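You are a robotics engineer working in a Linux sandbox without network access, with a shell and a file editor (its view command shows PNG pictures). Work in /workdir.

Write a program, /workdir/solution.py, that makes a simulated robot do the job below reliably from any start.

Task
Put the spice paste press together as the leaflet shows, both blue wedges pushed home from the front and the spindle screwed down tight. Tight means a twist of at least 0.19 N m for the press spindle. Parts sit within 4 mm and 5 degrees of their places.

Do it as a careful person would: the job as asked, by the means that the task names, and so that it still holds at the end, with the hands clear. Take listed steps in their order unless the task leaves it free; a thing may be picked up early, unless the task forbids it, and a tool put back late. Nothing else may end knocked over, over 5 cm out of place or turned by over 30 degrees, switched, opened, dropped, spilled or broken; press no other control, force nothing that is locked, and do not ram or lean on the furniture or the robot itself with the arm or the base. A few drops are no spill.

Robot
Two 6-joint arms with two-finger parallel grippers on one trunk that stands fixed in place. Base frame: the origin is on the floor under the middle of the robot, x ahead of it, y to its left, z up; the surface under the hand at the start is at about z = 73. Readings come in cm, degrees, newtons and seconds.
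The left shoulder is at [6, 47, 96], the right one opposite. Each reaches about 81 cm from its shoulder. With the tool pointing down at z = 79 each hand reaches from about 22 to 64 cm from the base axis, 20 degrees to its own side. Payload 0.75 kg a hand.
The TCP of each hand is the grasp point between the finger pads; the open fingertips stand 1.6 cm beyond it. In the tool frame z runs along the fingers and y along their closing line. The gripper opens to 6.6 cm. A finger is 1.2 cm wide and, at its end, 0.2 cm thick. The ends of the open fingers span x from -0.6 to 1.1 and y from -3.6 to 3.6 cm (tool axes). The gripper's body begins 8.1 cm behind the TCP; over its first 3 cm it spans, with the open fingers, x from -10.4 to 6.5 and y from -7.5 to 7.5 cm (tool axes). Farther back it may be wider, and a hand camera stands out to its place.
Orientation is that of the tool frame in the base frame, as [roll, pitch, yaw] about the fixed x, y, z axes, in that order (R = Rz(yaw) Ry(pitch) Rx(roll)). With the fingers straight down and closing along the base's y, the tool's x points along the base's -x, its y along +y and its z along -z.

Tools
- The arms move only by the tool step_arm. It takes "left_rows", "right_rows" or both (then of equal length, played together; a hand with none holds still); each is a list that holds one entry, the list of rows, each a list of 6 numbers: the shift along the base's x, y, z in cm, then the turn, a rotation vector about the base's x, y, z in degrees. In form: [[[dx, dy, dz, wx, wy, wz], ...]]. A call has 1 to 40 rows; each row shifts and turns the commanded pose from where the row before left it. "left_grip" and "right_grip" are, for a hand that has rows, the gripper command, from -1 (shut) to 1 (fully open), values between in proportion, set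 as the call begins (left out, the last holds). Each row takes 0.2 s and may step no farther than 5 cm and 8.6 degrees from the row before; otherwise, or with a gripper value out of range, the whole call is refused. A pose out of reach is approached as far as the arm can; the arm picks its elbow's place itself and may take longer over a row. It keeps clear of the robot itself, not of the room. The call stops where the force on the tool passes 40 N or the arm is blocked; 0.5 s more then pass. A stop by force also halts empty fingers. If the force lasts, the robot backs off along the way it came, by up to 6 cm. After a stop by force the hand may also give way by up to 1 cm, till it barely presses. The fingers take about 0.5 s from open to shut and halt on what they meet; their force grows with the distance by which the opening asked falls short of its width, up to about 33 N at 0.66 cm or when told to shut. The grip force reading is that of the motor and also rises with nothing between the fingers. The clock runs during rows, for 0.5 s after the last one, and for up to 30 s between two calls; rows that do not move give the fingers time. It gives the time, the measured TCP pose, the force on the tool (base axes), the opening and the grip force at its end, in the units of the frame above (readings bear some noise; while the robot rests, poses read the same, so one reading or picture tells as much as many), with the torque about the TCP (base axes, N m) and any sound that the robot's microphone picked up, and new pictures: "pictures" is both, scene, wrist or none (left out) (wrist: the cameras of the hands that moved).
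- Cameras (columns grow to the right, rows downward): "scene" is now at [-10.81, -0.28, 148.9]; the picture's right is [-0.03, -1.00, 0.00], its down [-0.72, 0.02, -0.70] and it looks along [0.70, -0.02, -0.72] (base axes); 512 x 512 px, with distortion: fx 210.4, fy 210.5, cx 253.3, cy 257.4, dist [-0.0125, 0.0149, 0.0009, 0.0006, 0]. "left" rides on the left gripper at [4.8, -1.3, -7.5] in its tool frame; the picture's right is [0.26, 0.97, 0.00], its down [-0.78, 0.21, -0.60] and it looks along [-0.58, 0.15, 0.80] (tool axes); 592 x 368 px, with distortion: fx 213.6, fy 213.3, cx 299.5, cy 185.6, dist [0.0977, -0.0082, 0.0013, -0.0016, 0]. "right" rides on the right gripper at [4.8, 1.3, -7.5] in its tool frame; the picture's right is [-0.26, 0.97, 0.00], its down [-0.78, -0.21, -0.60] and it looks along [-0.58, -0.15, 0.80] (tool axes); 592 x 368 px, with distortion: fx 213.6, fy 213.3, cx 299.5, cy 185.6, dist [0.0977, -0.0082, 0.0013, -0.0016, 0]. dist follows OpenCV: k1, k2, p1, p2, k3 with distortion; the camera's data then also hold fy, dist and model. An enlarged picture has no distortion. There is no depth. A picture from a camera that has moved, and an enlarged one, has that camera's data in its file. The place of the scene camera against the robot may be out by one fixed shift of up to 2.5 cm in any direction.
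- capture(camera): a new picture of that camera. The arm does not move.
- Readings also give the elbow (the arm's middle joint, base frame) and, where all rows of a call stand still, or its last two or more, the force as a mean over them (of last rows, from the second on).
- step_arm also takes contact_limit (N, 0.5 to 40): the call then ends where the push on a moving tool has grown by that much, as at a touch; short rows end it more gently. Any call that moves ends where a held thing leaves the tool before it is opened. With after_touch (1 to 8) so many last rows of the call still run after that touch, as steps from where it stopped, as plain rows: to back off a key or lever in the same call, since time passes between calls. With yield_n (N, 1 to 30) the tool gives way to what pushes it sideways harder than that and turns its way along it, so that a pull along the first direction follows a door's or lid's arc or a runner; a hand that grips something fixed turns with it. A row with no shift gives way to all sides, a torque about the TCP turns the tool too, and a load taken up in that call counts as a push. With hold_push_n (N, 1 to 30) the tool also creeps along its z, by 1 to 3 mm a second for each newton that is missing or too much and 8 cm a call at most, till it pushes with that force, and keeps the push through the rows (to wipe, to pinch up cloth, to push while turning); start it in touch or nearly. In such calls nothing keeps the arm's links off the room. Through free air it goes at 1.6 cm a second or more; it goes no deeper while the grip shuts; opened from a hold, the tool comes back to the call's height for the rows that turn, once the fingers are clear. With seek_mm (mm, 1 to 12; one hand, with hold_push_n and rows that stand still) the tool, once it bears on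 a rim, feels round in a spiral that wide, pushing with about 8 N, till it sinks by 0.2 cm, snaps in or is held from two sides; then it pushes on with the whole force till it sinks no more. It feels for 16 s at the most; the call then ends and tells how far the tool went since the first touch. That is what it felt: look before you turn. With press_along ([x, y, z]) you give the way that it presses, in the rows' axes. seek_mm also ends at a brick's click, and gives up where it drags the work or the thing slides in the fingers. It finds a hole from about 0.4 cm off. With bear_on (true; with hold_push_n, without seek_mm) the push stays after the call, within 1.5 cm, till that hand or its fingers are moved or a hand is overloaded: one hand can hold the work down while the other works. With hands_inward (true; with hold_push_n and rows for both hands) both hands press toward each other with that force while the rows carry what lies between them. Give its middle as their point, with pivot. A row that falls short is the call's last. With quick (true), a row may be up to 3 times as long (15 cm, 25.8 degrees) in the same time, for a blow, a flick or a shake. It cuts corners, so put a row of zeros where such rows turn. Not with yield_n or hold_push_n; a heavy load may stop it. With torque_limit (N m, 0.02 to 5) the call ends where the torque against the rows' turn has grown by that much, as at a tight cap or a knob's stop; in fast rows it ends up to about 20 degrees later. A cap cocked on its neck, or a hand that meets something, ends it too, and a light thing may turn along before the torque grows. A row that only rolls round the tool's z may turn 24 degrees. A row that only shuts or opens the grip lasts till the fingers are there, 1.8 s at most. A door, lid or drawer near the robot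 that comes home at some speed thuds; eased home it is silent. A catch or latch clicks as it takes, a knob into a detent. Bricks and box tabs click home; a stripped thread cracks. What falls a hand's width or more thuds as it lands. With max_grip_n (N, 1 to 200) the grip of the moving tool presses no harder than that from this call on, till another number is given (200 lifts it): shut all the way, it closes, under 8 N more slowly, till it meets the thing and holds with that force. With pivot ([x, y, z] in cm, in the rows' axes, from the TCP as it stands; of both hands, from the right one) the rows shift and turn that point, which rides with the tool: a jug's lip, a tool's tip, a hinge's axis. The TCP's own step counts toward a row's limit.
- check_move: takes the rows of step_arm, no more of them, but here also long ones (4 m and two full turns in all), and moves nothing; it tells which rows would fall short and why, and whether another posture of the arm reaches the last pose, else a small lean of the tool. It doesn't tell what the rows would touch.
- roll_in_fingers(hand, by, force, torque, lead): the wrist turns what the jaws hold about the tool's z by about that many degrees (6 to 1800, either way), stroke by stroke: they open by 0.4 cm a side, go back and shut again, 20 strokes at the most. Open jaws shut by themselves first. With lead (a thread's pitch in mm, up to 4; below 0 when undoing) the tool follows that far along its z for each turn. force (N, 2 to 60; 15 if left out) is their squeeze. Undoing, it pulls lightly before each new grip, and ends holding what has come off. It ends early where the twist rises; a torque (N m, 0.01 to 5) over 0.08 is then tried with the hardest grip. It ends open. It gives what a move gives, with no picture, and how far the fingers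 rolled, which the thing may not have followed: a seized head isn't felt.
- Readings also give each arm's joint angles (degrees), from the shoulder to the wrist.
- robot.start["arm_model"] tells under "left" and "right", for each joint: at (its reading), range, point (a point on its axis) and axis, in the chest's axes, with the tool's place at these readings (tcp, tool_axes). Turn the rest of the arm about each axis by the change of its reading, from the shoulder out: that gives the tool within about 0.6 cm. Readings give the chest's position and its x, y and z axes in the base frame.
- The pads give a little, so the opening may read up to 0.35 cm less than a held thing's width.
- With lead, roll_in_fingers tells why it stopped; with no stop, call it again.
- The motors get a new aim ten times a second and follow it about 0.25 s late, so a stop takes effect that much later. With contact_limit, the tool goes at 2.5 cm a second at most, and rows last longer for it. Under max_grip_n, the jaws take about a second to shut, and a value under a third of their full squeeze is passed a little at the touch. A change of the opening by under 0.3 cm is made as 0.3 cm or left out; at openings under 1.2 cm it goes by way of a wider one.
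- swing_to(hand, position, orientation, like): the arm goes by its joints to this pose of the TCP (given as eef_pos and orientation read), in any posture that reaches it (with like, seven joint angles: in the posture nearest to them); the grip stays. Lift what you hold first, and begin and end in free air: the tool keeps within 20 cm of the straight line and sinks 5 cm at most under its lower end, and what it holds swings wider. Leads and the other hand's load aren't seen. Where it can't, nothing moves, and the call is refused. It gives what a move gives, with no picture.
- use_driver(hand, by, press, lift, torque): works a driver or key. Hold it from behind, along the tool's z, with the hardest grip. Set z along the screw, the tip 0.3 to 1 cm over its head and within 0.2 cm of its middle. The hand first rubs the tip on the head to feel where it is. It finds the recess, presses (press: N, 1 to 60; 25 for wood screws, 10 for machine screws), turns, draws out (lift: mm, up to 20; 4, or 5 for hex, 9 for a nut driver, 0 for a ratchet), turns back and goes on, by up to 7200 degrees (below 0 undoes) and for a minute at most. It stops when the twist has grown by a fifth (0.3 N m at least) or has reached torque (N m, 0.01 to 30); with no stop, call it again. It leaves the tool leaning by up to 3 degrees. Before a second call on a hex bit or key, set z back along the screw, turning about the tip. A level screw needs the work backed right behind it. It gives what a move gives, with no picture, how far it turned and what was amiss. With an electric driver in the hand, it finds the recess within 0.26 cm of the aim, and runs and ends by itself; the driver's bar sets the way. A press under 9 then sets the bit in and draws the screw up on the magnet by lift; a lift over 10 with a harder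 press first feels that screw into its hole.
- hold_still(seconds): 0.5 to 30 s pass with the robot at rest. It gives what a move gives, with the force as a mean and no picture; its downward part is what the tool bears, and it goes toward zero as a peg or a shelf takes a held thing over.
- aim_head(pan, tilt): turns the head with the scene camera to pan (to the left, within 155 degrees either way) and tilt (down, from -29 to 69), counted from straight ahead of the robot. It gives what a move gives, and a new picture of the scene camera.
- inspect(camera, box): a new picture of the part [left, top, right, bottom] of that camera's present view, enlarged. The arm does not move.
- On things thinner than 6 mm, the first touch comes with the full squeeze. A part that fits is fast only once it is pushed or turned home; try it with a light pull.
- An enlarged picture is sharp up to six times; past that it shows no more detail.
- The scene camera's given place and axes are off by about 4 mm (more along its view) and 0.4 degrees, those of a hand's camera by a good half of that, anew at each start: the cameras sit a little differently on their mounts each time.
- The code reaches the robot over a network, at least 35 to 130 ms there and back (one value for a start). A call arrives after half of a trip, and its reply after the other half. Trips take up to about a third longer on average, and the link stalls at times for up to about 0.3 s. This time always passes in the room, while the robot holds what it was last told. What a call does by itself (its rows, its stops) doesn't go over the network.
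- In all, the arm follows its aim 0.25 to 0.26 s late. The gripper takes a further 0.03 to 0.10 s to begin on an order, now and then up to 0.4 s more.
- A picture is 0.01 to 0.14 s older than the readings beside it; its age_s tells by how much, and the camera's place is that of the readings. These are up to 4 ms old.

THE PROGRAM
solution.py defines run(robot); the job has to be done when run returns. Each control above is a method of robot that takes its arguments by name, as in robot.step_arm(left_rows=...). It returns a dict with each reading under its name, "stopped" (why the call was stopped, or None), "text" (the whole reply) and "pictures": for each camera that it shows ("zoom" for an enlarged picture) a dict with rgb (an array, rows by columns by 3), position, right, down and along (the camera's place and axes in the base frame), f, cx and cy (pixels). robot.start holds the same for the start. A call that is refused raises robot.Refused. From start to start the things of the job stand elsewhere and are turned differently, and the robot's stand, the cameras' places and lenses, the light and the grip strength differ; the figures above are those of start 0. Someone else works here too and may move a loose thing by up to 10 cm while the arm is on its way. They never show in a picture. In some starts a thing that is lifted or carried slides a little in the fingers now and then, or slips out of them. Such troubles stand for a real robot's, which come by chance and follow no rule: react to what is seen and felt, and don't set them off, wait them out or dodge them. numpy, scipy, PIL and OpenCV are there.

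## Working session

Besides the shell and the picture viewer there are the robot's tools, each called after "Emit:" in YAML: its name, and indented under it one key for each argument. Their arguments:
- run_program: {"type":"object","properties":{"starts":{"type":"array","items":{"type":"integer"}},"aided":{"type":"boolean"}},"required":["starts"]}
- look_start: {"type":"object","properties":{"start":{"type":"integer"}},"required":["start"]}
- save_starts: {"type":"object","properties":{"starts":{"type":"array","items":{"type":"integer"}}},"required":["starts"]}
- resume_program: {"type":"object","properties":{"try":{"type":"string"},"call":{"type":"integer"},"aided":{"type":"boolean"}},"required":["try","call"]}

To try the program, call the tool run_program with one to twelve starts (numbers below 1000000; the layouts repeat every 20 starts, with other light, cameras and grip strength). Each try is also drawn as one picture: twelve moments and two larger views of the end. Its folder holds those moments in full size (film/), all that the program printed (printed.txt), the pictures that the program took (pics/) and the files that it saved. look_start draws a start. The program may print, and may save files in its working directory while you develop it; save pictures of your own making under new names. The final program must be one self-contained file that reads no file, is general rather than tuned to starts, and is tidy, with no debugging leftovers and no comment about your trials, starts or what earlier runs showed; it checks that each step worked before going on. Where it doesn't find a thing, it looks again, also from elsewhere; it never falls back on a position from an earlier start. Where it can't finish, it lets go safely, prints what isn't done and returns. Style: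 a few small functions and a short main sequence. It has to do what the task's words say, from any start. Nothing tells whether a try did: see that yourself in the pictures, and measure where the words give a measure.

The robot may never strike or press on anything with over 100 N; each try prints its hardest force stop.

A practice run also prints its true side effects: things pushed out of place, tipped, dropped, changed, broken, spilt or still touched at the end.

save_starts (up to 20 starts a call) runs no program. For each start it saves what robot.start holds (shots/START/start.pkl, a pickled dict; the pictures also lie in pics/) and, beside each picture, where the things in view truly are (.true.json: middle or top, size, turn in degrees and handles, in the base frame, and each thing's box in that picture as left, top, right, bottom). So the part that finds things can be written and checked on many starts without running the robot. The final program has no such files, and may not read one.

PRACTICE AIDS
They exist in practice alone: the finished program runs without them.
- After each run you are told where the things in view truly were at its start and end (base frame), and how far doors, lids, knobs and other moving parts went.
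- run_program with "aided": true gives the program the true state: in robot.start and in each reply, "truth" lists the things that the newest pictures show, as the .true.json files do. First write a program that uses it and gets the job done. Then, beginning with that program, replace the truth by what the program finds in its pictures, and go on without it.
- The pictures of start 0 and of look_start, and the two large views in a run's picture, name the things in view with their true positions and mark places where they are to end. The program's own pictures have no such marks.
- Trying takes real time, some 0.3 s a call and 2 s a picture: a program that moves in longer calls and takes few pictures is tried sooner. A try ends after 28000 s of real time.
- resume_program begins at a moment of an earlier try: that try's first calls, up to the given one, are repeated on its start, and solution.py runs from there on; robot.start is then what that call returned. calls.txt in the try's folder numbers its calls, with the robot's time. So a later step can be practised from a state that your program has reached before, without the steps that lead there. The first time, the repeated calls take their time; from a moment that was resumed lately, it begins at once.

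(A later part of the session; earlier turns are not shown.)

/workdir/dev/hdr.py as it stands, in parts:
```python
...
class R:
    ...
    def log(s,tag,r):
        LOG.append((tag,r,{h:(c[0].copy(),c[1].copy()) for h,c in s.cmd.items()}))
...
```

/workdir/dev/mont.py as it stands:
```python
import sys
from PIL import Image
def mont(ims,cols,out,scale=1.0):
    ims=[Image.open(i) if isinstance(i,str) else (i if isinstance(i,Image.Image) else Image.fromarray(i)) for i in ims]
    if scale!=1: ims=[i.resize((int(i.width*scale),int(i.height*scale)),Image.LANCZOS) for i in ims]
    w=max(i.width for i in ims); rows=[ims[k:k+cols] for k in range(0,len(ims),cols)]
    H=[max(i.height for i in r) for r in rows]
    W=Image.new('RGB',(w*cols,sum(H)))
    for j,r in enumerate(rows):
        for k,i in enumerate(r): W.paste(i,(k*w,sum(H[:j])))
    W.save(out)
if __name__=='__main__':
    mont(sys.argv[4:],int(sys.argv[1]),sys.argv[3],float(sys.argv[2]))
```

View /tmp/a.png

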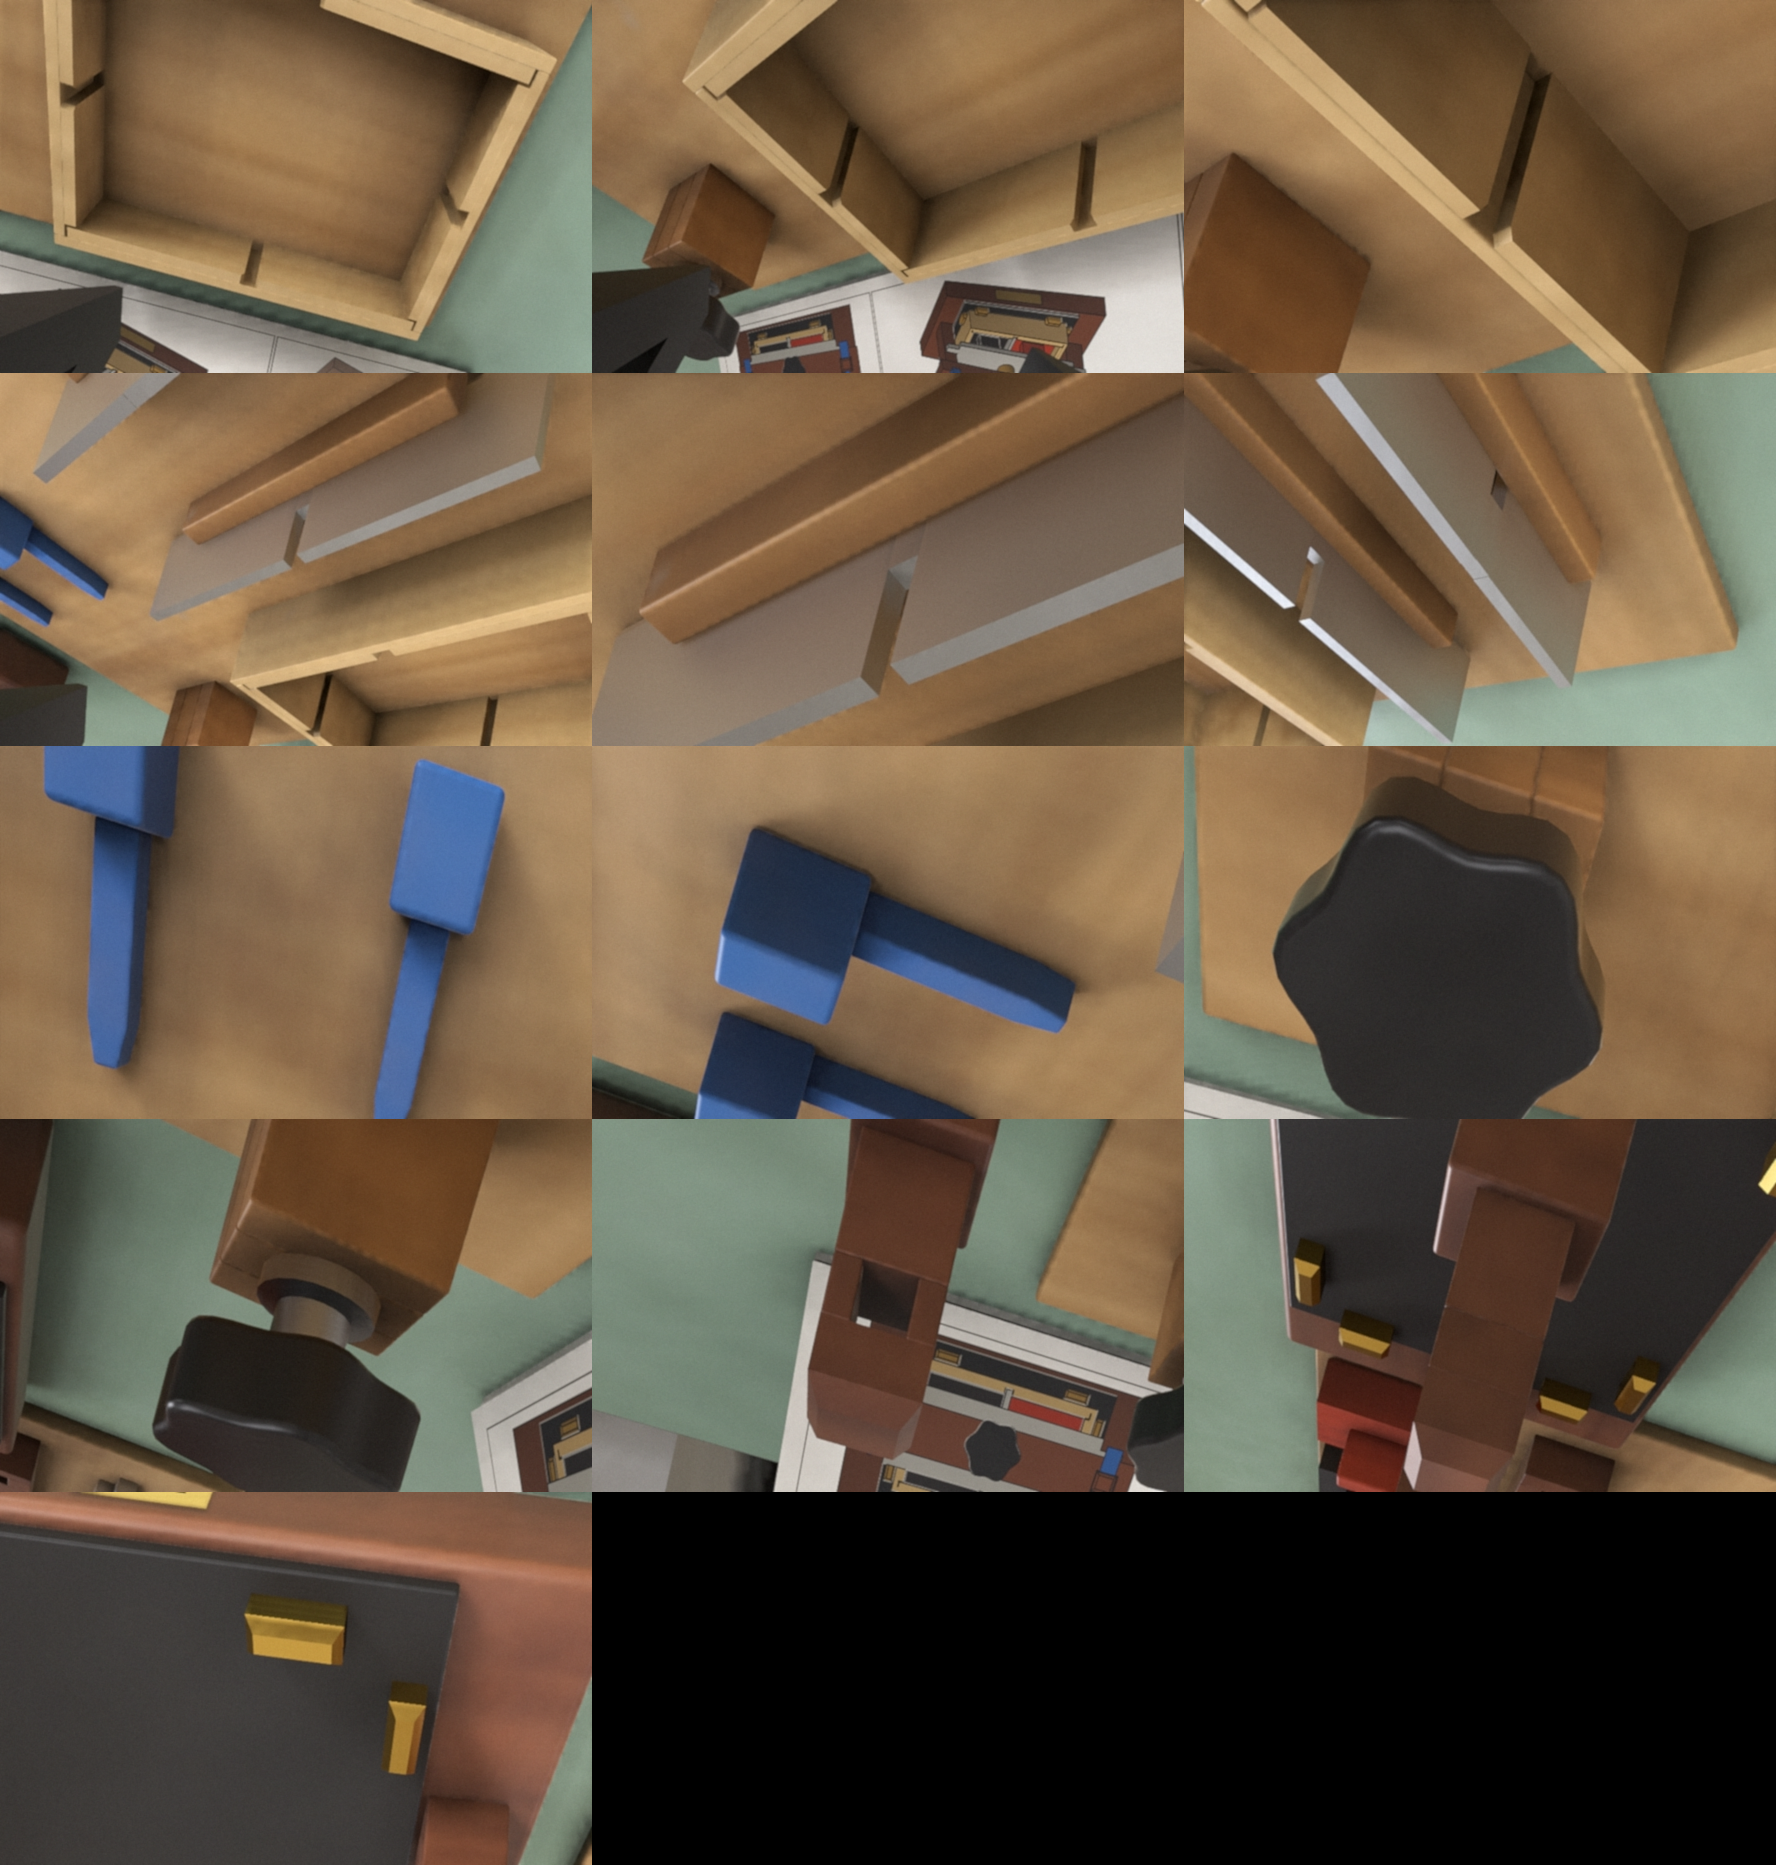

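View /tmp/b.png

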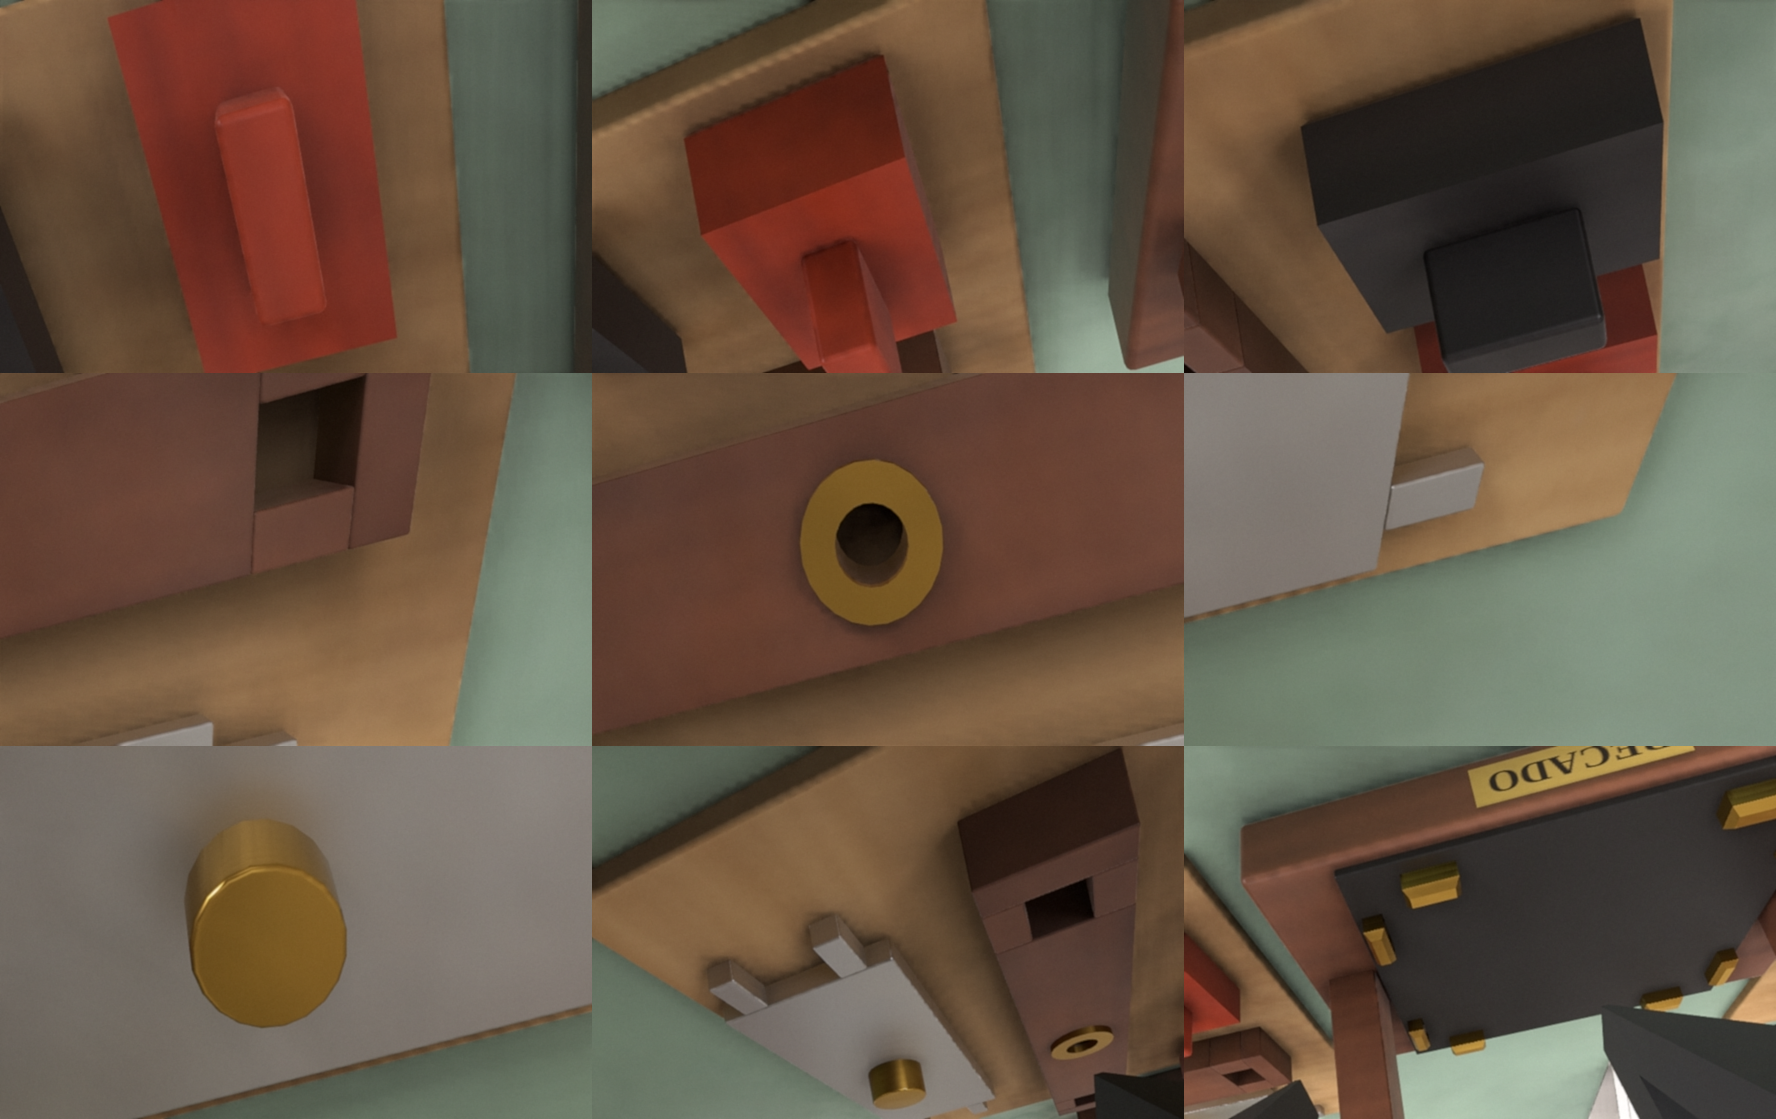

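```bash
mkdir -p /workdir/src && cd /workdir
cat > src/a_geom.py <<'EOF'
import itertools

import cv2
import numpy as np
from scipy.spatial import ConvexHull
from scipy.spatial.transform import Rotation


class Failed(Exception):
    """A step could not be done."""


# ---------------------------------------------------------------- poses (4 x 4, cm and degrees)

def pose(shift=(0, 0, 0), turn=(0, 0, 0)):
    T = np.eye(4)
    T[:3, :3] = cv2.Rodrigues(np.radians(np.array(turn, float)))[0]
    T[:3, 3] = shift
    return T


def at(x=0.0, y=0.0, z=0.0):
    return pose((x, y, z))


def rot(x=0.0, y=0.0, z=0.0):
    return pose(turn=(x, y, z))


def inv(T):
    return np.linalg.inv(T)


def apply(T, points):
    return np.asarray(points, float) @ T[:3, :3].T + T[:3, 3]


def twist(T):
    """The shift and the rotation vector of a pose."""
    return np.r_[T[:3, 3], Rotation.from_matrix(T[:3, :3]).as_rotvec(degrees=True)]


def step_between(A, B):
    """The shift and the turn, in the base's axes, that lead from pose A to pose B."""
    return np.r_[B[:3, 3] - A[:3, 3], twist(B @ inv(A))[3:]]


def stepped(T, step):
    """Pose T shifted, and turned about its own origin, in the base's axes."""
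    moved = pose(turn=step[3:]) @ T
    moved[:3, 3] = T[:3, 3] + step[:3]
    return moved


def yaw_of(T):
    return np.degrees(np.arctan2(T[1, 0] - T[0, 1], T[0, 0] + T[1, 1]))


def tilt_of(T):
    return np.degrees(np.arccos(np.clip(T[2, 2], -1, 1)))


def norm(v):
    return np.linalg.norm(v, axis=-1)


def unit(v):
    return v / (norm(v)[..., None] + 1e-12)


# ---------------------------------------------------------------- shapes

class Solid:
    """A convex piece of a part. Its edges are rounded by the given radius."""

    def __init__(self, corners, colour=None, radius=0.0):
        self.corners, self.colour, self.radius = np.array(corners, float), colour, radius
        hull = ConvexHull(self.corners)
        self.planes = hull.equations[np.unique(hull.equations.round(4) + 0.0, axis=0, return_index=True)[1]]
        self.edges = []
        for face, neighbours in enumerate(hull.neighbors):
            for k, other in enumerate(neighbours):
                n1, n2 = hull.equations[face, :3], hull.equations[other, :3]
                if face < other and n1 @ n2 < 0.9999:
                    self.edges.append((*np.delete(hull.simplices[face], k), n1, n2))


def span(a):
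    return (-a, a) if np.isscalar(a) else a


def corners(x, y, z):
    """Corners of a box; each side is a range, or a half width about zero."""
    return list(itertools.product(span(x), span(y), span(z)))


def box(x, y, z, colour=None, radius=0.0):
    return Solid(corners(x, y, z), colour, radius)


def loft(sections, colour=None):
    return Solid([c for section in sections for c in set(corners(*section))], colour)


def drum(r, z, colour=None, radius=0.0, x=0.0, y=0.0, sides=20):
    a = np.arange(sides) * 2 * np.pi / sides
    return Solid([(x + r * np.cos(t), y + r * np.sin(t), h) for t in a for h in z], colour, radius)


def mirrored(solids, axis):
    flip = np.where(np.arange(3) == "xyz".index(axis), -1, 1)
    return solids + [Solid(s.corners * flip, s.colour, s.radius) for s in solids]


class Shape:
    """A union of solids, with points sampled along the edges that show on it."""

    def __init__(self, solids, pitch=0.25):
        self.solids = solids
        self.planes = np.vstack([s.planes for s in solids])
        self.first = np.cumsum([0] + [len(s.planes) for s in solids[:-1]])
        self.corners = np.vstack([s.corners for s in solids])
        self.middle = (self.corners.min(0) + self.corners.max(0)) / 2
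        self.size = norm(self.corners - self.middle).max()
        rows = []
        for k, s in enumerate(solids):
            for i, j, n1, n2 in s.edges if s.colour else []:
                a, b = s.corners[i], s.corners[j]
                count = max(1, int(norm(b - a) / pitch))
                for t in (np.arange(count) + 0.5) / count:
                    rows.append([*(a + t * (b - a)), *unit(b - a), *n1, *n2, k, i, j, t])
        rows = np.array(rows).reshape(-1, 16)
        beside = unit(np.cross(rows[:, 3:6], rows[:, 6:9]))
        around = [rows[:, :3] + 0.02 * (np.cos(a) * rows[:, 6:9] + np.sin(a) * beside)
                  for a in np.arange(0.1, 2 * np.pi, np.pi / 16)]
        filled = sum(self.contains(p) for p in around) / 32
        bend = np.arccos(np.clip((rows[:, 6:9] * rows[:, 9:12]).sum(1), -1, 1)) / (2 * np.pi)
        convex, hollow = abs(filled - 0.5 + bend) < 0.04, (filled > 0.6) & (filled < 0.9)
        rows, self.hollow = rows[convex | hollow], hollow[convex | hollow]
        self.points, self.along, self.n1, self.n2 = np.split(rows[:, :12], 4, axis=1)
        self.radius = np.array([solids[int(k)].radius for k in rows[:, 12]])
        self.colour = np.array([solids[int(k)].colour for k in rows[:, 12]])
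        self.source = rows[:, 12:]

    def distance(self, points):
        """How far points lie outside the shape, at least; below zero inside."""
        heights = points @ self.planes[:, :3].T + self.planes[:, 3]
        return np.maximum.reduceat(heights, self.first, axis=1).min(1)

    def contains(self, points):
        return self.distance(points) < 0

    def hides(self, eye, points, margin=0.0):
        """Which points the shape, grown by the margin, hides from the eye."""
        rays = points - eye
        near = norm(np.cross(unit(rays), self.middle - eye)) < self.size + 2 * margin
        slope = rays[near] @ self.planes[:, :3].T
        with np.errstate(divide="ignore", invalid="ignore"):
            t = (margin - self.planes[:, :3] @ eye - self.planes[:, 3]) / slope
        enter = np.maximum.reduceat(np.where(slope < 0, t, 0), self.first, axis=1)
        leave = np.minimum.reduceat(np.where(slope >= 0, t, 1), self.first, axis=1)
        near[near] = (np.maximum(enter, 0) < np.minimum(leave, 1)).any(1)
        return near


class Body:
    """A thing, hand or camera, with its pose relative to what carries it."""

    def __init__(self, name, shape=None, local=np.eye(4), parent=None, margin=-0.02):
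        self.name, self.shape, self.local, self.parent, self.margin = name, shape, local, parent, margin

    @property
    def world(self):
        return self.parent.world @ self.local if self.parent else self.local

    def put(self, world, parent=None):
        self.parent = parent
        self.local = inv(parent.world) @ world if parent else world

    def rides_on(self, other):
        return self is other or (self.parent is not None and self.parent.rides_on(other))
EOF
cat > dev/pmodels.py <<'EOF'
# parametric models for measuring
D=dict(
 b_x=7.0,b_y=12.0,b_h=2.2,b_r=0.25,pl_x=6.3,pl_y=8.6,pl_h=2.5,
 p_y=10.0,p_hx=1.3,p_hy=1.1,p_h=11.0,p_r=0.1,t_hx=0.9,t_hy=0.9,t_h=14.7,t_top=15.4,t_cx=0.65,t_cy=0.65,s_hy=0.5,s_z0=13.0,s_z1=13.9,
 c_in=5.3,c_w=0.7,c_y=5.4,c_hl=0.9,c_h=2.85,c_top=3.15,c_ch=0.2,c2_in=7.6,c2_x=3.4,
 f_x=5.2,f_y=7.5,f_ix=4.4,f_iy=6.7,f_h=3.4,f_s=0.27,f_dx=4.82,f_dy=7.12,f_s2=0.42,f_ch=3.15,
 d_t=0.2,d_l=7.05,d_h=3.4,d_n=0.26,d_nz=1.7,e_l=4.75,e_n=0.26,e_nz=1.7,
 k_x=2.0,k_y=3.15,k_h=2.2,k_hx=0.5,k_hy=1.6,k_top=4.6,k_r=0.12,k_bx=2.0,k_by=3.15,
 q_x=3.3,q_y=8.8,q_h=0.8,q_f0=1.5,q_f1=2.4,q_l=10.8,q_br=1.3,q_top=2.3,q_fh=0.8,
 m_x=2.0,m_y=12.2,m_h=2.0,m_hx=1.0,m_y0=9.0,m_y1=11.0,m_r=1.3,m_top=2.3,m_z0=2.0,m_ri=0.6,
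 w_x0=-2.9,w_x1=-0.9,w_hy=0.7,w_h=1.9,w_r=0.1,w_sy=0.38,w_sh=0.75,w_x2=2.2,w_x3=2.9,w_ty=0.22,w_z0=0.15,w_z1=0.55,w_sh2=0.7,w_sz=0.0,
 n_R=1.75,n_r=0.7,n_z0=4.6,n_top=6.2,n_core=1.95,n_rr=0.15,n_sr=0.55,n_cr=0.95,n_c0=3.0,n_c1=3.4,
 o_x=12.5,o_y=15.0,o_h=0.8,r_x1=-3.5,r_x2=-9.2,r_y=6.0,r_l1=5.0,r_l2=3.3,r_g=0.25,r_w=1.05,r_h=1.8,u_x=6.5,u_y=-9.5,u_w=1.6,u_h=4.8,
)
def solids(d):
    g=type('G',(),d); M={}
    def cleat(x,y):
        c=g.c_ch
        return [box(x,y,(g.pl_h,g.c_h),'brass'),Solid([(a,b,g.c_h) for a in x for b in y]+[(a,b,g.c_top) for a in (x[0]+c,x[1]-c) for b in (y[0]+c,y[1]-c)],'brass')]
    ty=(g.p_y-g.t_hy,g.p_y+g.t_hy)
    post=[box(g.p_hx,(g.p_y-g.p_hy,g.p_y+g.p_hy),(g.b_h,g.p_h),'mahogany',0.1),
          box(g.t_hx,ty,(g.p_h,g.s_z0),'mahogany'),box(g.t_hx,ty,(g.s_z1,g.t_h),'mahogany'),
          box(g.t_hx,(ty[0],g.p_y-g.s_hy),(g.s_z0,g.s_z1),'mahogany'),box(g.t_hx,(g.p_y+g.s_hy,ty[1]),(g.s_z0,g.s_z1),'mahogany'),
          Solid([(a,b,g.t_h) for a in (-g.t_hx,g.t_hx) for b in ty]+[(a,b,g.t_top) for a in (-g.t_cx,g.t_cx) for b in (g.p_y-g.t_cy,g.p_y+g.t_cy)],'mahogany')]
    cl=cleat((g.c_in,g.c_in+g.c_w),(g.c_y-g.c_hl,g.c_y+g.c_hl))+cleat((g.c2_x-g.c_hl,g.c2_x+g.c_hl),(g.c2_in,g.c2_in+g.c_w))
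    M['base']=[box(g.b_x,g.b_y,(0,g.b_h),'mahogany',g.b_r),box(g.pl_x,g.pl_y,(g.b_h,g.pl_h),'black')]+mirrored(post+mirrored(cl,'x'),'y')
    H=(0,g.f_h)
    def cheek(swap,a0,a1,b1):
        pts=[(a,b,z) for a in (a0,a1) for b,z in ((g.f_s,0),(g.f_s,g.f_ch),(g.f_s2,g.f_h),(b1,g.f_h),(b1,0))]
        return Solid([(p[1],p[0],p[2]) if swap else p for p in pts],'pine')
    M['frame']=mirrored([box((g.f_dx,g.f_x),g.f_y,H,'pine')],'x')+mirrored([box(g.f_dx,(g.f_dy,g.f_y),H,'pine')],'y')+mirrored(mirrored([cheek(0,g.f_ix,g.f_dx,g.f_dy),cheek(1,g.f_iy,g.f_dy,g.f_ix)],'x'),'y')
    M['long']=mirrored([box(g.d_t,(g.d_n,g.d_l),(0,g.d_h),'steel')],'y')+[box(g.d_t,g.d_n,(0,g.d_nz),'steel')]
    M['short']=mirrored([box((g.e_n,g.e_l),g.d_t,(0,g.d_h),'steel')],'x')+[box(g.e_n,g.d_t,(g.e_nz,g.d_h),'steel')]
    for c in ('red','black'):
        M[c]=[box(g.k_x,g.k_y,(0,g.k_h),c),box(g.k_hx,g.k_hy,(g.k_h,g.k_top),c,g.k_r)]
    M['plate']=[box(g.q_x,g.q_y,(0,g.q_h),'steel'),drum(g.q_br,(g.q_h,g.q_top),'brass')]+mirrored(mirrored([box((g.q_f0,g.q_f1),(g.q_y,g.q_l),(0,g.q_h),'steel')],'x'),'y')
    H=(0,g.m_h)
    M['beam']=[box(g.m_x,g.m_y0,H,'mahogany'),drum(g.m_r,(g.m_h,g.m_top),'brass')]+mirrored([box(g.m_x,(g.m_y1,g.m_y),H,'mahogany')]+mirrored([box((g.m_hx,g.m_x),(g.m_y0,g.m_y1),H,'mahogany')],'x'),'y')
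    M['wedge']=[box((g.w_x0,g.w_x1),g.w_hy,(0,g.w_h),'blue',g.w_r),
        Solid([(g.w_x1,y,z) for y in (-g.w_sy,g.w_sy) for z in (g.w_sz,g.w_sh)]+[(g.w_x2,y,z) for y in (-g.w_sy,g.w_sy) for z in (g.w_sz,g.w_sh2)]+[(g.w_x3,y,z) for y in (-g.w_ty,g.w_ty) for z in (g.w_z0,g.w_z1)],'blue')]
    K=(g.n_z0,g.n_top)
    M['spindle']=[drum(g.n_core,K,'black',g.n_rr,sides=24),drum(g.n_sr,(0,g.n_c0),'steel'),drum(g.n_sr,(g.n_c1,g.n_z0),'steel'),drum(g.n_cr,(g.n_c0,g.n_c1),'steel')]+[drum(g.n_r,K,'black',g.n_rr,g.n_R*np.sin(a),g.n_R*np.cos(a),12) for a in np.arange(6)*np.pi/3]
    bd=box(g.o_x,g.o_y,(0,g.o_h),'oak')
    M['board']=[bd]
    rails=[box((x+s*g.r_g,x+s*g.r_w)[::s],(g.r_y-l,g.r_y+l),(g.o_h,g.r_h),'oak',0.1) for x,l in ((g.r_x1,g.r_l1),(g.r_x2,g.r_l2)) for s in (1,-1)]
    M['rack']=[bd]+rails+[box((g.u_x-g.u_w,g.u_x+g.u_w),(g.u_y-g.u_w,g.u_y+g.u_w),(g.o_h,g.u_h),'oak')]
    return M
EOF
cat > src/c_see.py <<'EOF'


# ---------------------------------------------------------------- pictures and edge fitting

def camera_pose(data):
    T = at(*data["position"])
    T[:3, :3] = Rotation.from_matrix(np.c_[data["right"], data["down"], data["along"]]).as_matrix()
    return T


class Picture:
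    """A picture and the camera (a Body) that took it."""

    def __init__(self, data, camera):
        self.camera = camera
        self.rgb = cv2.GaussianBlur(data["rgb"].astype(np.float32), (0, 0), 0.7)
        self.focus = np.array([data["f"], data.get("fy", data["f"])])
        self.centre = np.array([data["cx"], data["cy"]])
        self.dist = data.get("dist", np.zeros(5))
        self.extent = np.array(self.rgb.shape[1::-1])

    def pixels(self, points):
        """Pixels of points that are given in the camera's frame."""
        xy = points[..., :2] / np.maximum(points[..., 2:], 0.5)
        if np.any(self.dist):
            k1, k2, p1, p2, _ = self.dist
            x, y, r2 = xy[..., 0], xy[..., 1], np.minimum((xy ** 2).sum(-1), 4)
            radial = 1 + k1 * r2 + k2 * r2 ** 2
            xy = np.stack([x * radial + 2 * p1 * x * y + p2 * (r2 + 2 * x * x),
                           y * radial + 2 * p2 * x * y + p1 * (r2 + 2 * y * y)], -1)
        return xy * self.focus + self.centre

    def project(self, points):
        return self.pixels(apply(inv(self.camera.world), points))

    def shows(self, uv, border=3):
        return ((uv > border) & (uv < self.extent - 1 - border)).all(-1)

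    def colours(self, uv):
        flat = uv.reshape(len(uv), -1, 2).astype(np.float32)
        found = cv2.remap(self.rgb, flat, None, cv2.INTER_LINEAR, borderMode=cv2.BORDER_REPLICATE)
        return found.reshape(*uv.shape[:-1], 3)


class Edges:
    """The edge points of a body that a picture should show, and the edges found beside them."""

    def __init__(self, picture, body, others, spacing=4.0):
        self.picture, self.body = picture, body
        shape, to_camera = body.shape, inv(picture.camera.world) @ body.world
        eye = inv(to_camera)[:3, 3]
        view = unit(eye - shape.points)
        facing = np.stack([(view * shape.n1).sum(1), (view * shape.n2).sum(1)])
        outline = (facing.prod(0) < 0) & ~shape.hollow
        sharp = ((shape.n1 * shape.n2).sum(1) < 0.85) & (shape.radius < 0.13)
        crease = sharp & np.where(shape.hollow, facing.max(0) > 0.1, facing.min(0) > 0.05)
        seen = apply(to_camera, shape.points)
        index = np.flatnonzero((outline | crease) & (seen[:, 2] > 3) & picture.shows(picture.pixels(seen)))
        probes = apply(body.world, shape.points[index] + 0.05 * view[index])
        for other in {body, *others}:
            back = inv(other.world)
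            margin = -0.02 if other is body else other.margin
            shown = ~other.shape.hides(apply(back, picture.camera.world[:3, 3]), apply(back, probes), margin)
            index, probes = index[shown], probes[shown]
        inward = -(shape.n1 + shape.n2)[index]
        out = unit(np.cross(shape.along[index], view[index]))
        out *= np.where((out * inward).sum(1) > 0, -1, 1)[:, None]
        depth = inward / (1 + (shape.n1 * shape.n2).sum(1))[index, None]
        rounding = np.where(outline[index, None], depth + out, 0) * shape.radius[index, None]
        points = shape.points[index] + rounding
        uv, ahead, outside = (picture.pixels(apply(to_camera, points + d))
                              for d in (0, 0.01 * shape.along[index], 0.01 * out))
        normal = unit(ahead - uv) @ [[0, 1], [-1, 0]]
        normal *= np.sign((normal * (outside - uv)).sum(1))[:, None]
        keep = np.unique(np.c_[uv // spacing, shape.source[index, :3]], axis=0, return_index=True)[1]
        keep = keep[norm(ahead - uv)[keep] > 0.002 * picture.focus[0] / seen[index[keep], 2]]
        self.index, self.points, self.uv, self.normal = index[keep], points[keep], uv[keep], normal[keep]
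        self.outline = outline[self.index]

    def search(self, width):
        """Finds the colour edges along each point's normal, with their strengths."""
        s = np.arange(-int(width) - 3, int(width) + 4.0)
        tangent = self.normal @ [[0, 1], [-1, 0]]
        line = self.uv[:, None] + s[:, None] * self.normal[:, None]
        profile = sum(self.picture.colours(line + k * tangent[:, None]) for k in (-2, -1, 0, 1, 2)) / 5
        slope = norm(profile[:, 2:] - profile[:, :-2])
        before, here, after = slope[:, :-2], slope[:, 1:-1], slope[:, 2:]
        peak = (here > before) & (here >= after) & self.picture.shows(line[:, 2:-2], 1)
        self.offsets = s[2:-2] + np.where(peak, 0.5 * (after - before) / (2 * here - before - after + 1e-6), 0)
        contrast = here / (profile[:, 2:-2].mean(2) + 40)
        self.strength = peak * np.clip((contrast - 0.04) / 0.16, 0, 1)

    def misses(self, blur):
        """How far the found edges lie from the points now, in pixels, and how much each counts."""
        uv = self.picture.project(apply(self.body.world, self.points))
        gap = self.offsets - ((uv - self.uv) * self.normal).sum(1)[:, None]
        weight = self.strength * np.exp(-0.5 * (gap / blur) ** 2)
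        total = weight.sum(1) + 1e-9
        return (weight * gap).sum(1) / total, total / (total + 0.15)

    def slopes(self, frame):
        """How the points move along their normals for each cm and degree of the frame's own twist."""
        sign = self.body.rides_on(frame) - self.picture.camera.rides_on(frame)
        world = apply(self.body.world, self.points)
        uv = self.picture.project(world)
        grad = np.stack([((self.picture.project(world + 0.01 * axis) - uv) * self.normal).sum(1) / 0.01
                         for axis in frame.world[:3, :3].T], 1)
        return sign * np.c_[grad, np.radians(np.cross(apply(inv(frame.world), world), grad))]


def fit(pictures, bodies, free, others=(), blurs=(4.0, 2.0, 1.2, 0.8)):
    """Moves the free frames, each within its six spreads, until the bodies' edges lie on those in
    the pictures. Gives the matched edges and the spreads that remain."""
    begin = {frame: frame.local for frame in free}
    prior = 1 / np.maximum(np.concatenate(list(free.values())), 1e-4) ** 2
    for blur in blurs:
        found = [Edges(p, b, [*bodies, *others]) for p in pictures for b in bodies]
        found = [e for e in found if len(e.points)]
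        for e in found:
            e.search(3 * blur)
            e.jacobian = np.hstack([e.slopes(frame) for frame in free])
        for _ in range(5):
            A = np.diag(prior)
            b = -prior * np.concatenate([twist(inv(begin[frame]) @ frame.local) for frame in free])
            for e in found:
                miss, weight = e.misses(blur)
                weighted = e.jacobian.T * weight / (1.5 * blur) ** 2
                A, b = A + weighted @ e.jacobian, b + weighted @ miss
            for frame, change in zip(free, np.linalg.solve(A, b).reshape(-1, 6)):
                frame.local = frame.local @ pose(change[:3], change[3:])
    return found, dict(zip(free, np.sqrt(np.diag(np.linalg.inv(A))).reshape(-1, 6)))
EOF
cat > dev/lib.py <<'EOF'
import sys,pickle,json,time,glob
sys.path.insert(0,'/workdir/dev')
for f in ('src/a_geom.py','src/c_see.py','dev/pmodels.py'): exec(open('/workdir/'+f).read())
from mont import mont
np.set_printoptions(precision=2,suppress=True,linewidth=170)
def draw(pic,edges,scale=2,rgb=None):
    im=np.clip(pic.rgb if rgb is None else rgb,0,255).astype(np.uint8)
    im=cv2.resize(im,None,fx=scale,fy=scale,interpolation=cv2.INTER_CUBIC)
    for e in edges:
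        if e.picture is not pic: continue
        uv=pic.project(apply(e.body.world,e.points))
        w=e.misses(0.8)[1] if hasattr(e,'offsets') else np.ones(len(uv))
        for p,k in zip((uv+0.5)*scale-0.5,w):
            cv2.circle(im,(int(p[0]*8),int(p[1]*8)),7,(0,255,0) if k>0.5 else (255,0,255),-1,cv2.LINE_AA,3)
    return im
NAMES={'paste press base':('base',90),'mould frame':('frame',90),'long divider':('long',90),'short divider':('short',0),'red press block':('red',90),'black press block':('black',90),'pressure plate':('plate',90),'press beam':('beam',90),'locking wedge':('wedge',90),'press spindle':('spindle',90),'parts board':('board',90)}
def truth_bodies(things,S):
    out=[]
    for t in things:
        if t['name'] not in NAMES: continue
        n,dy=NAMES[t['name']]
        if n=='board': continue
        out.append(Body(n,S[n],pose((*t['centre'][:2],t['foot_top_z'][0]),(0,0,t['yaw']+dy))))
    B={b.name:b for b in out}
    out.append(Body('rack',S['rack'],B['frame'].world@at(-6.2,-6,-0.8)))
    out.append(Body('board',S['board'],B['beam'].world@at(0,0,-0.8)))
    return out
EOF
cat > /tmp/t.py <<'EOF'
exec(open('/workdir/dev/lib.py').read())
t=time.time(); S={k:Shape(v) for k,v in solids(D).items()}; print(time.time()-t,{k:len(s.points) for k,s in S.items()})
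for s in range(10):
    V=pickle.load(open(f'runs/004_start{s}/views.pkl','rb'))
    B=truth_bodies(V[0]['truth'],S)
    cam=Body('cam',None,camera_pose(V[2]['pictures']['zoom'])); c0=cam.local
    P=[Picture(v['pictures']['zoom'],cam) for v in V[2:]]
    t=time.time()
    E,sp=fit(P,B,{cam:[2,2,2,.5,.5,.5]},blurs=(12,8,4,2,1.2,.8))
    print(s,step_between(c0,cam.local),sp[cam],round(time.time()-t,1),np.mean(np.concatenate([e.misses(.8)[1] for e in E])).round(2))
    if s==0: mont([draw(p,E) for p in P],2,'/tmp/a.png',0.9)
EOF
python3 /tmp/t.py
```

```text
0.36479759216308594 {'base': 2180, 'frame': 1080, 'long': 312, 'short': 232, 'red': 296, 'black': 296, 'plate': 712, 'beam': 732, 'wedge': 156, 'spindle': 772, 'board': 892, 'rack': 1692}
0 [-1.92  0.6  -0.39 -0.04 -0.23  0.24] [0.03 0.04 0.01 0.02 0.01 0.  ] 0.7 0.66
1 [ 0.85 -0.33 -1.28  0.42 -0.48  0.09] [0.02 0.03 0.01 0.02 0.01 0.  ] 0.6 0.63
2 [ 0.65  0.13 -0.84 -0.12  0.06  0.02] [0.03 0.04 0.01 0.03 0.02 0.  ] 0.7 0.64
3 [-1.1   0.19 -0.38 -0.37 -0.14 -0.24] [0.02 0.04 0.01 0.02 0.01 0.  ] 0.6 0.64
4 [ 0.13  0.32 -0.5   0.44  0.13 -0.01] [0.03 0.04 0.01 0.02 0.01 0.  ] 0.7 0.65
5 [-0.77  0.51 -0.02  0.61 -0.52 -0.01] [0.03 0.04 0.01 0.03 0.02 0.  ] 0.7 0.66
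6 [-0.2   1.18 -1.67 -0.38  0.07 -0.07] [0.02 0.04 0.01 0.02 0.01 0.  ] 0.7 0.66
7 [-1.14  0.02 -0.67  0.01 -0.15  0.22] [0.03 0.04 0.01 0.02 0.02 0.  ] 0.7 0.68
8 [ 0.17  1.02 -1.62 -0.03 -0.27 -0.03] [0.03 0.04 0.01 0.02 0.01 0.  ] 0.7 0.66
9 [ 0.02 -0.83 -0.68  0.03 -0.17  0.14] [0.02 0.04 0.01 0.02 0.01 0.  ] 0.6 0.68
```

View /tmp/a.png

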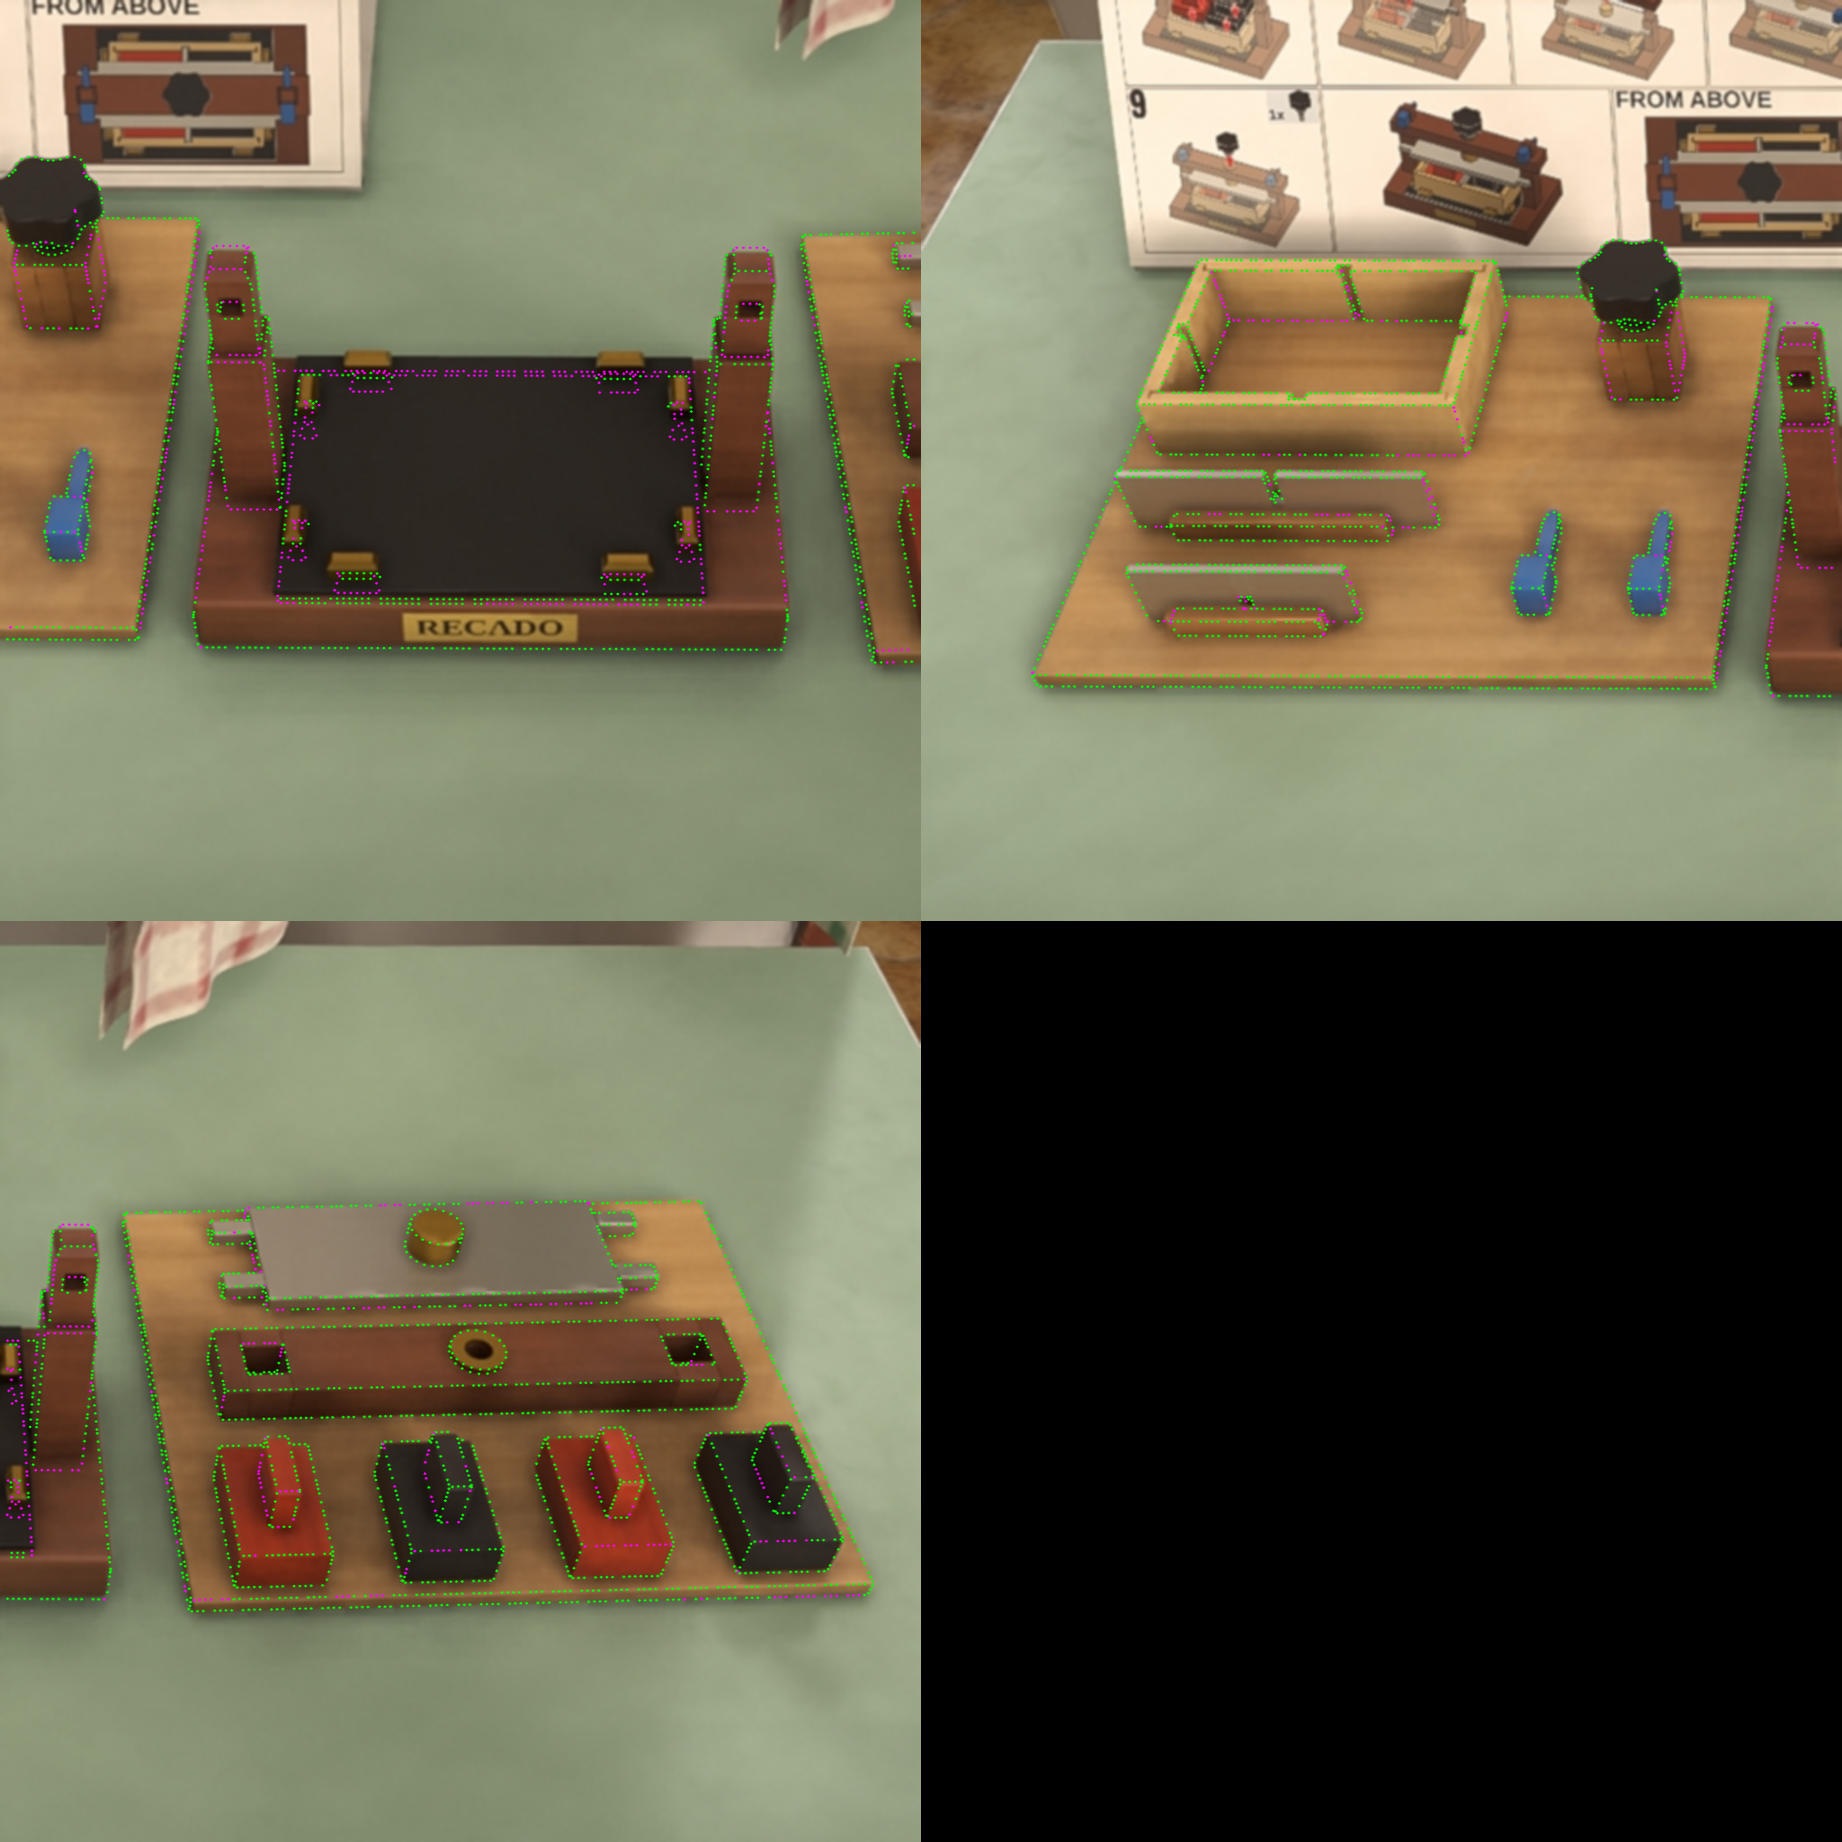

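```bash
cd /workdir; cat > /tmp/t.py <<'EOF'
exec(open('/workdir/dev/lib.py').read())
L=pickle.load(open('runs/005_start0/log.pkl','rb'))
def tool(r,h):
    T=at(*r[h+'_eef_pos']); T[:3,:3]=Rotation.from_euler('xyz',r[h+'_orientation'],degrees=True).as_matrix(); return T
ims=[]
for t,r,c in L:
    if 'right' in r.get('pictures',{}) and t in('g0','g90','g-90') or t=='side':
        h='left' if t=='side' else 'right'
        d=r['pictures'][h]; T=tool(r,h); cam=Body('c',None,camera_pose(d)); p=Picture(d,cam)
        print(t,twist(inv(T)@cam.local),r[h+'_width'])
        im=(255*(d['rgb']/255.)**0.55).astype(np.uint8); im=cv2.resize(im,None,fx=1.5,fy=1.5,interpolation=cv2.INTER_CUBIC)
        w=r[h+'_width']/2
        for s in (1,-1):
          for z in (1.6,0,-2,-4,-6):
            pts=[(x,s*w,z) for x in np.arange(-2,2.1,1)]+[(0.6,s*w,z)]
            for q,uv in zip(pts,p.project(apply(T,pts))):
                cv2.circle(im,tuple(int(v) for v in uv*1.5),2,(255,0,0) if q[0]==0 else (0,255,255) if q[0]==0.6 else (255,255,0),-1)
        ims.append(im)
mont(ims,2,'/tmp/a.png')
EOF
python3 /tmp/t.py
```

```text
g0 [  4.75   1.3   -7.52 -25.68 -33.28 100.82] 6.6
g90 [  4.72   1.28  -7.51 -25.8  -33.44 100.75] 3.3
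g-90 [  4.83   1.27  -7.54 -25.67 -33.31 100.8 ] 0.0
side [  4.74  -1.28  -7.54 -31.12 -23.9   72.46] 6.6
```

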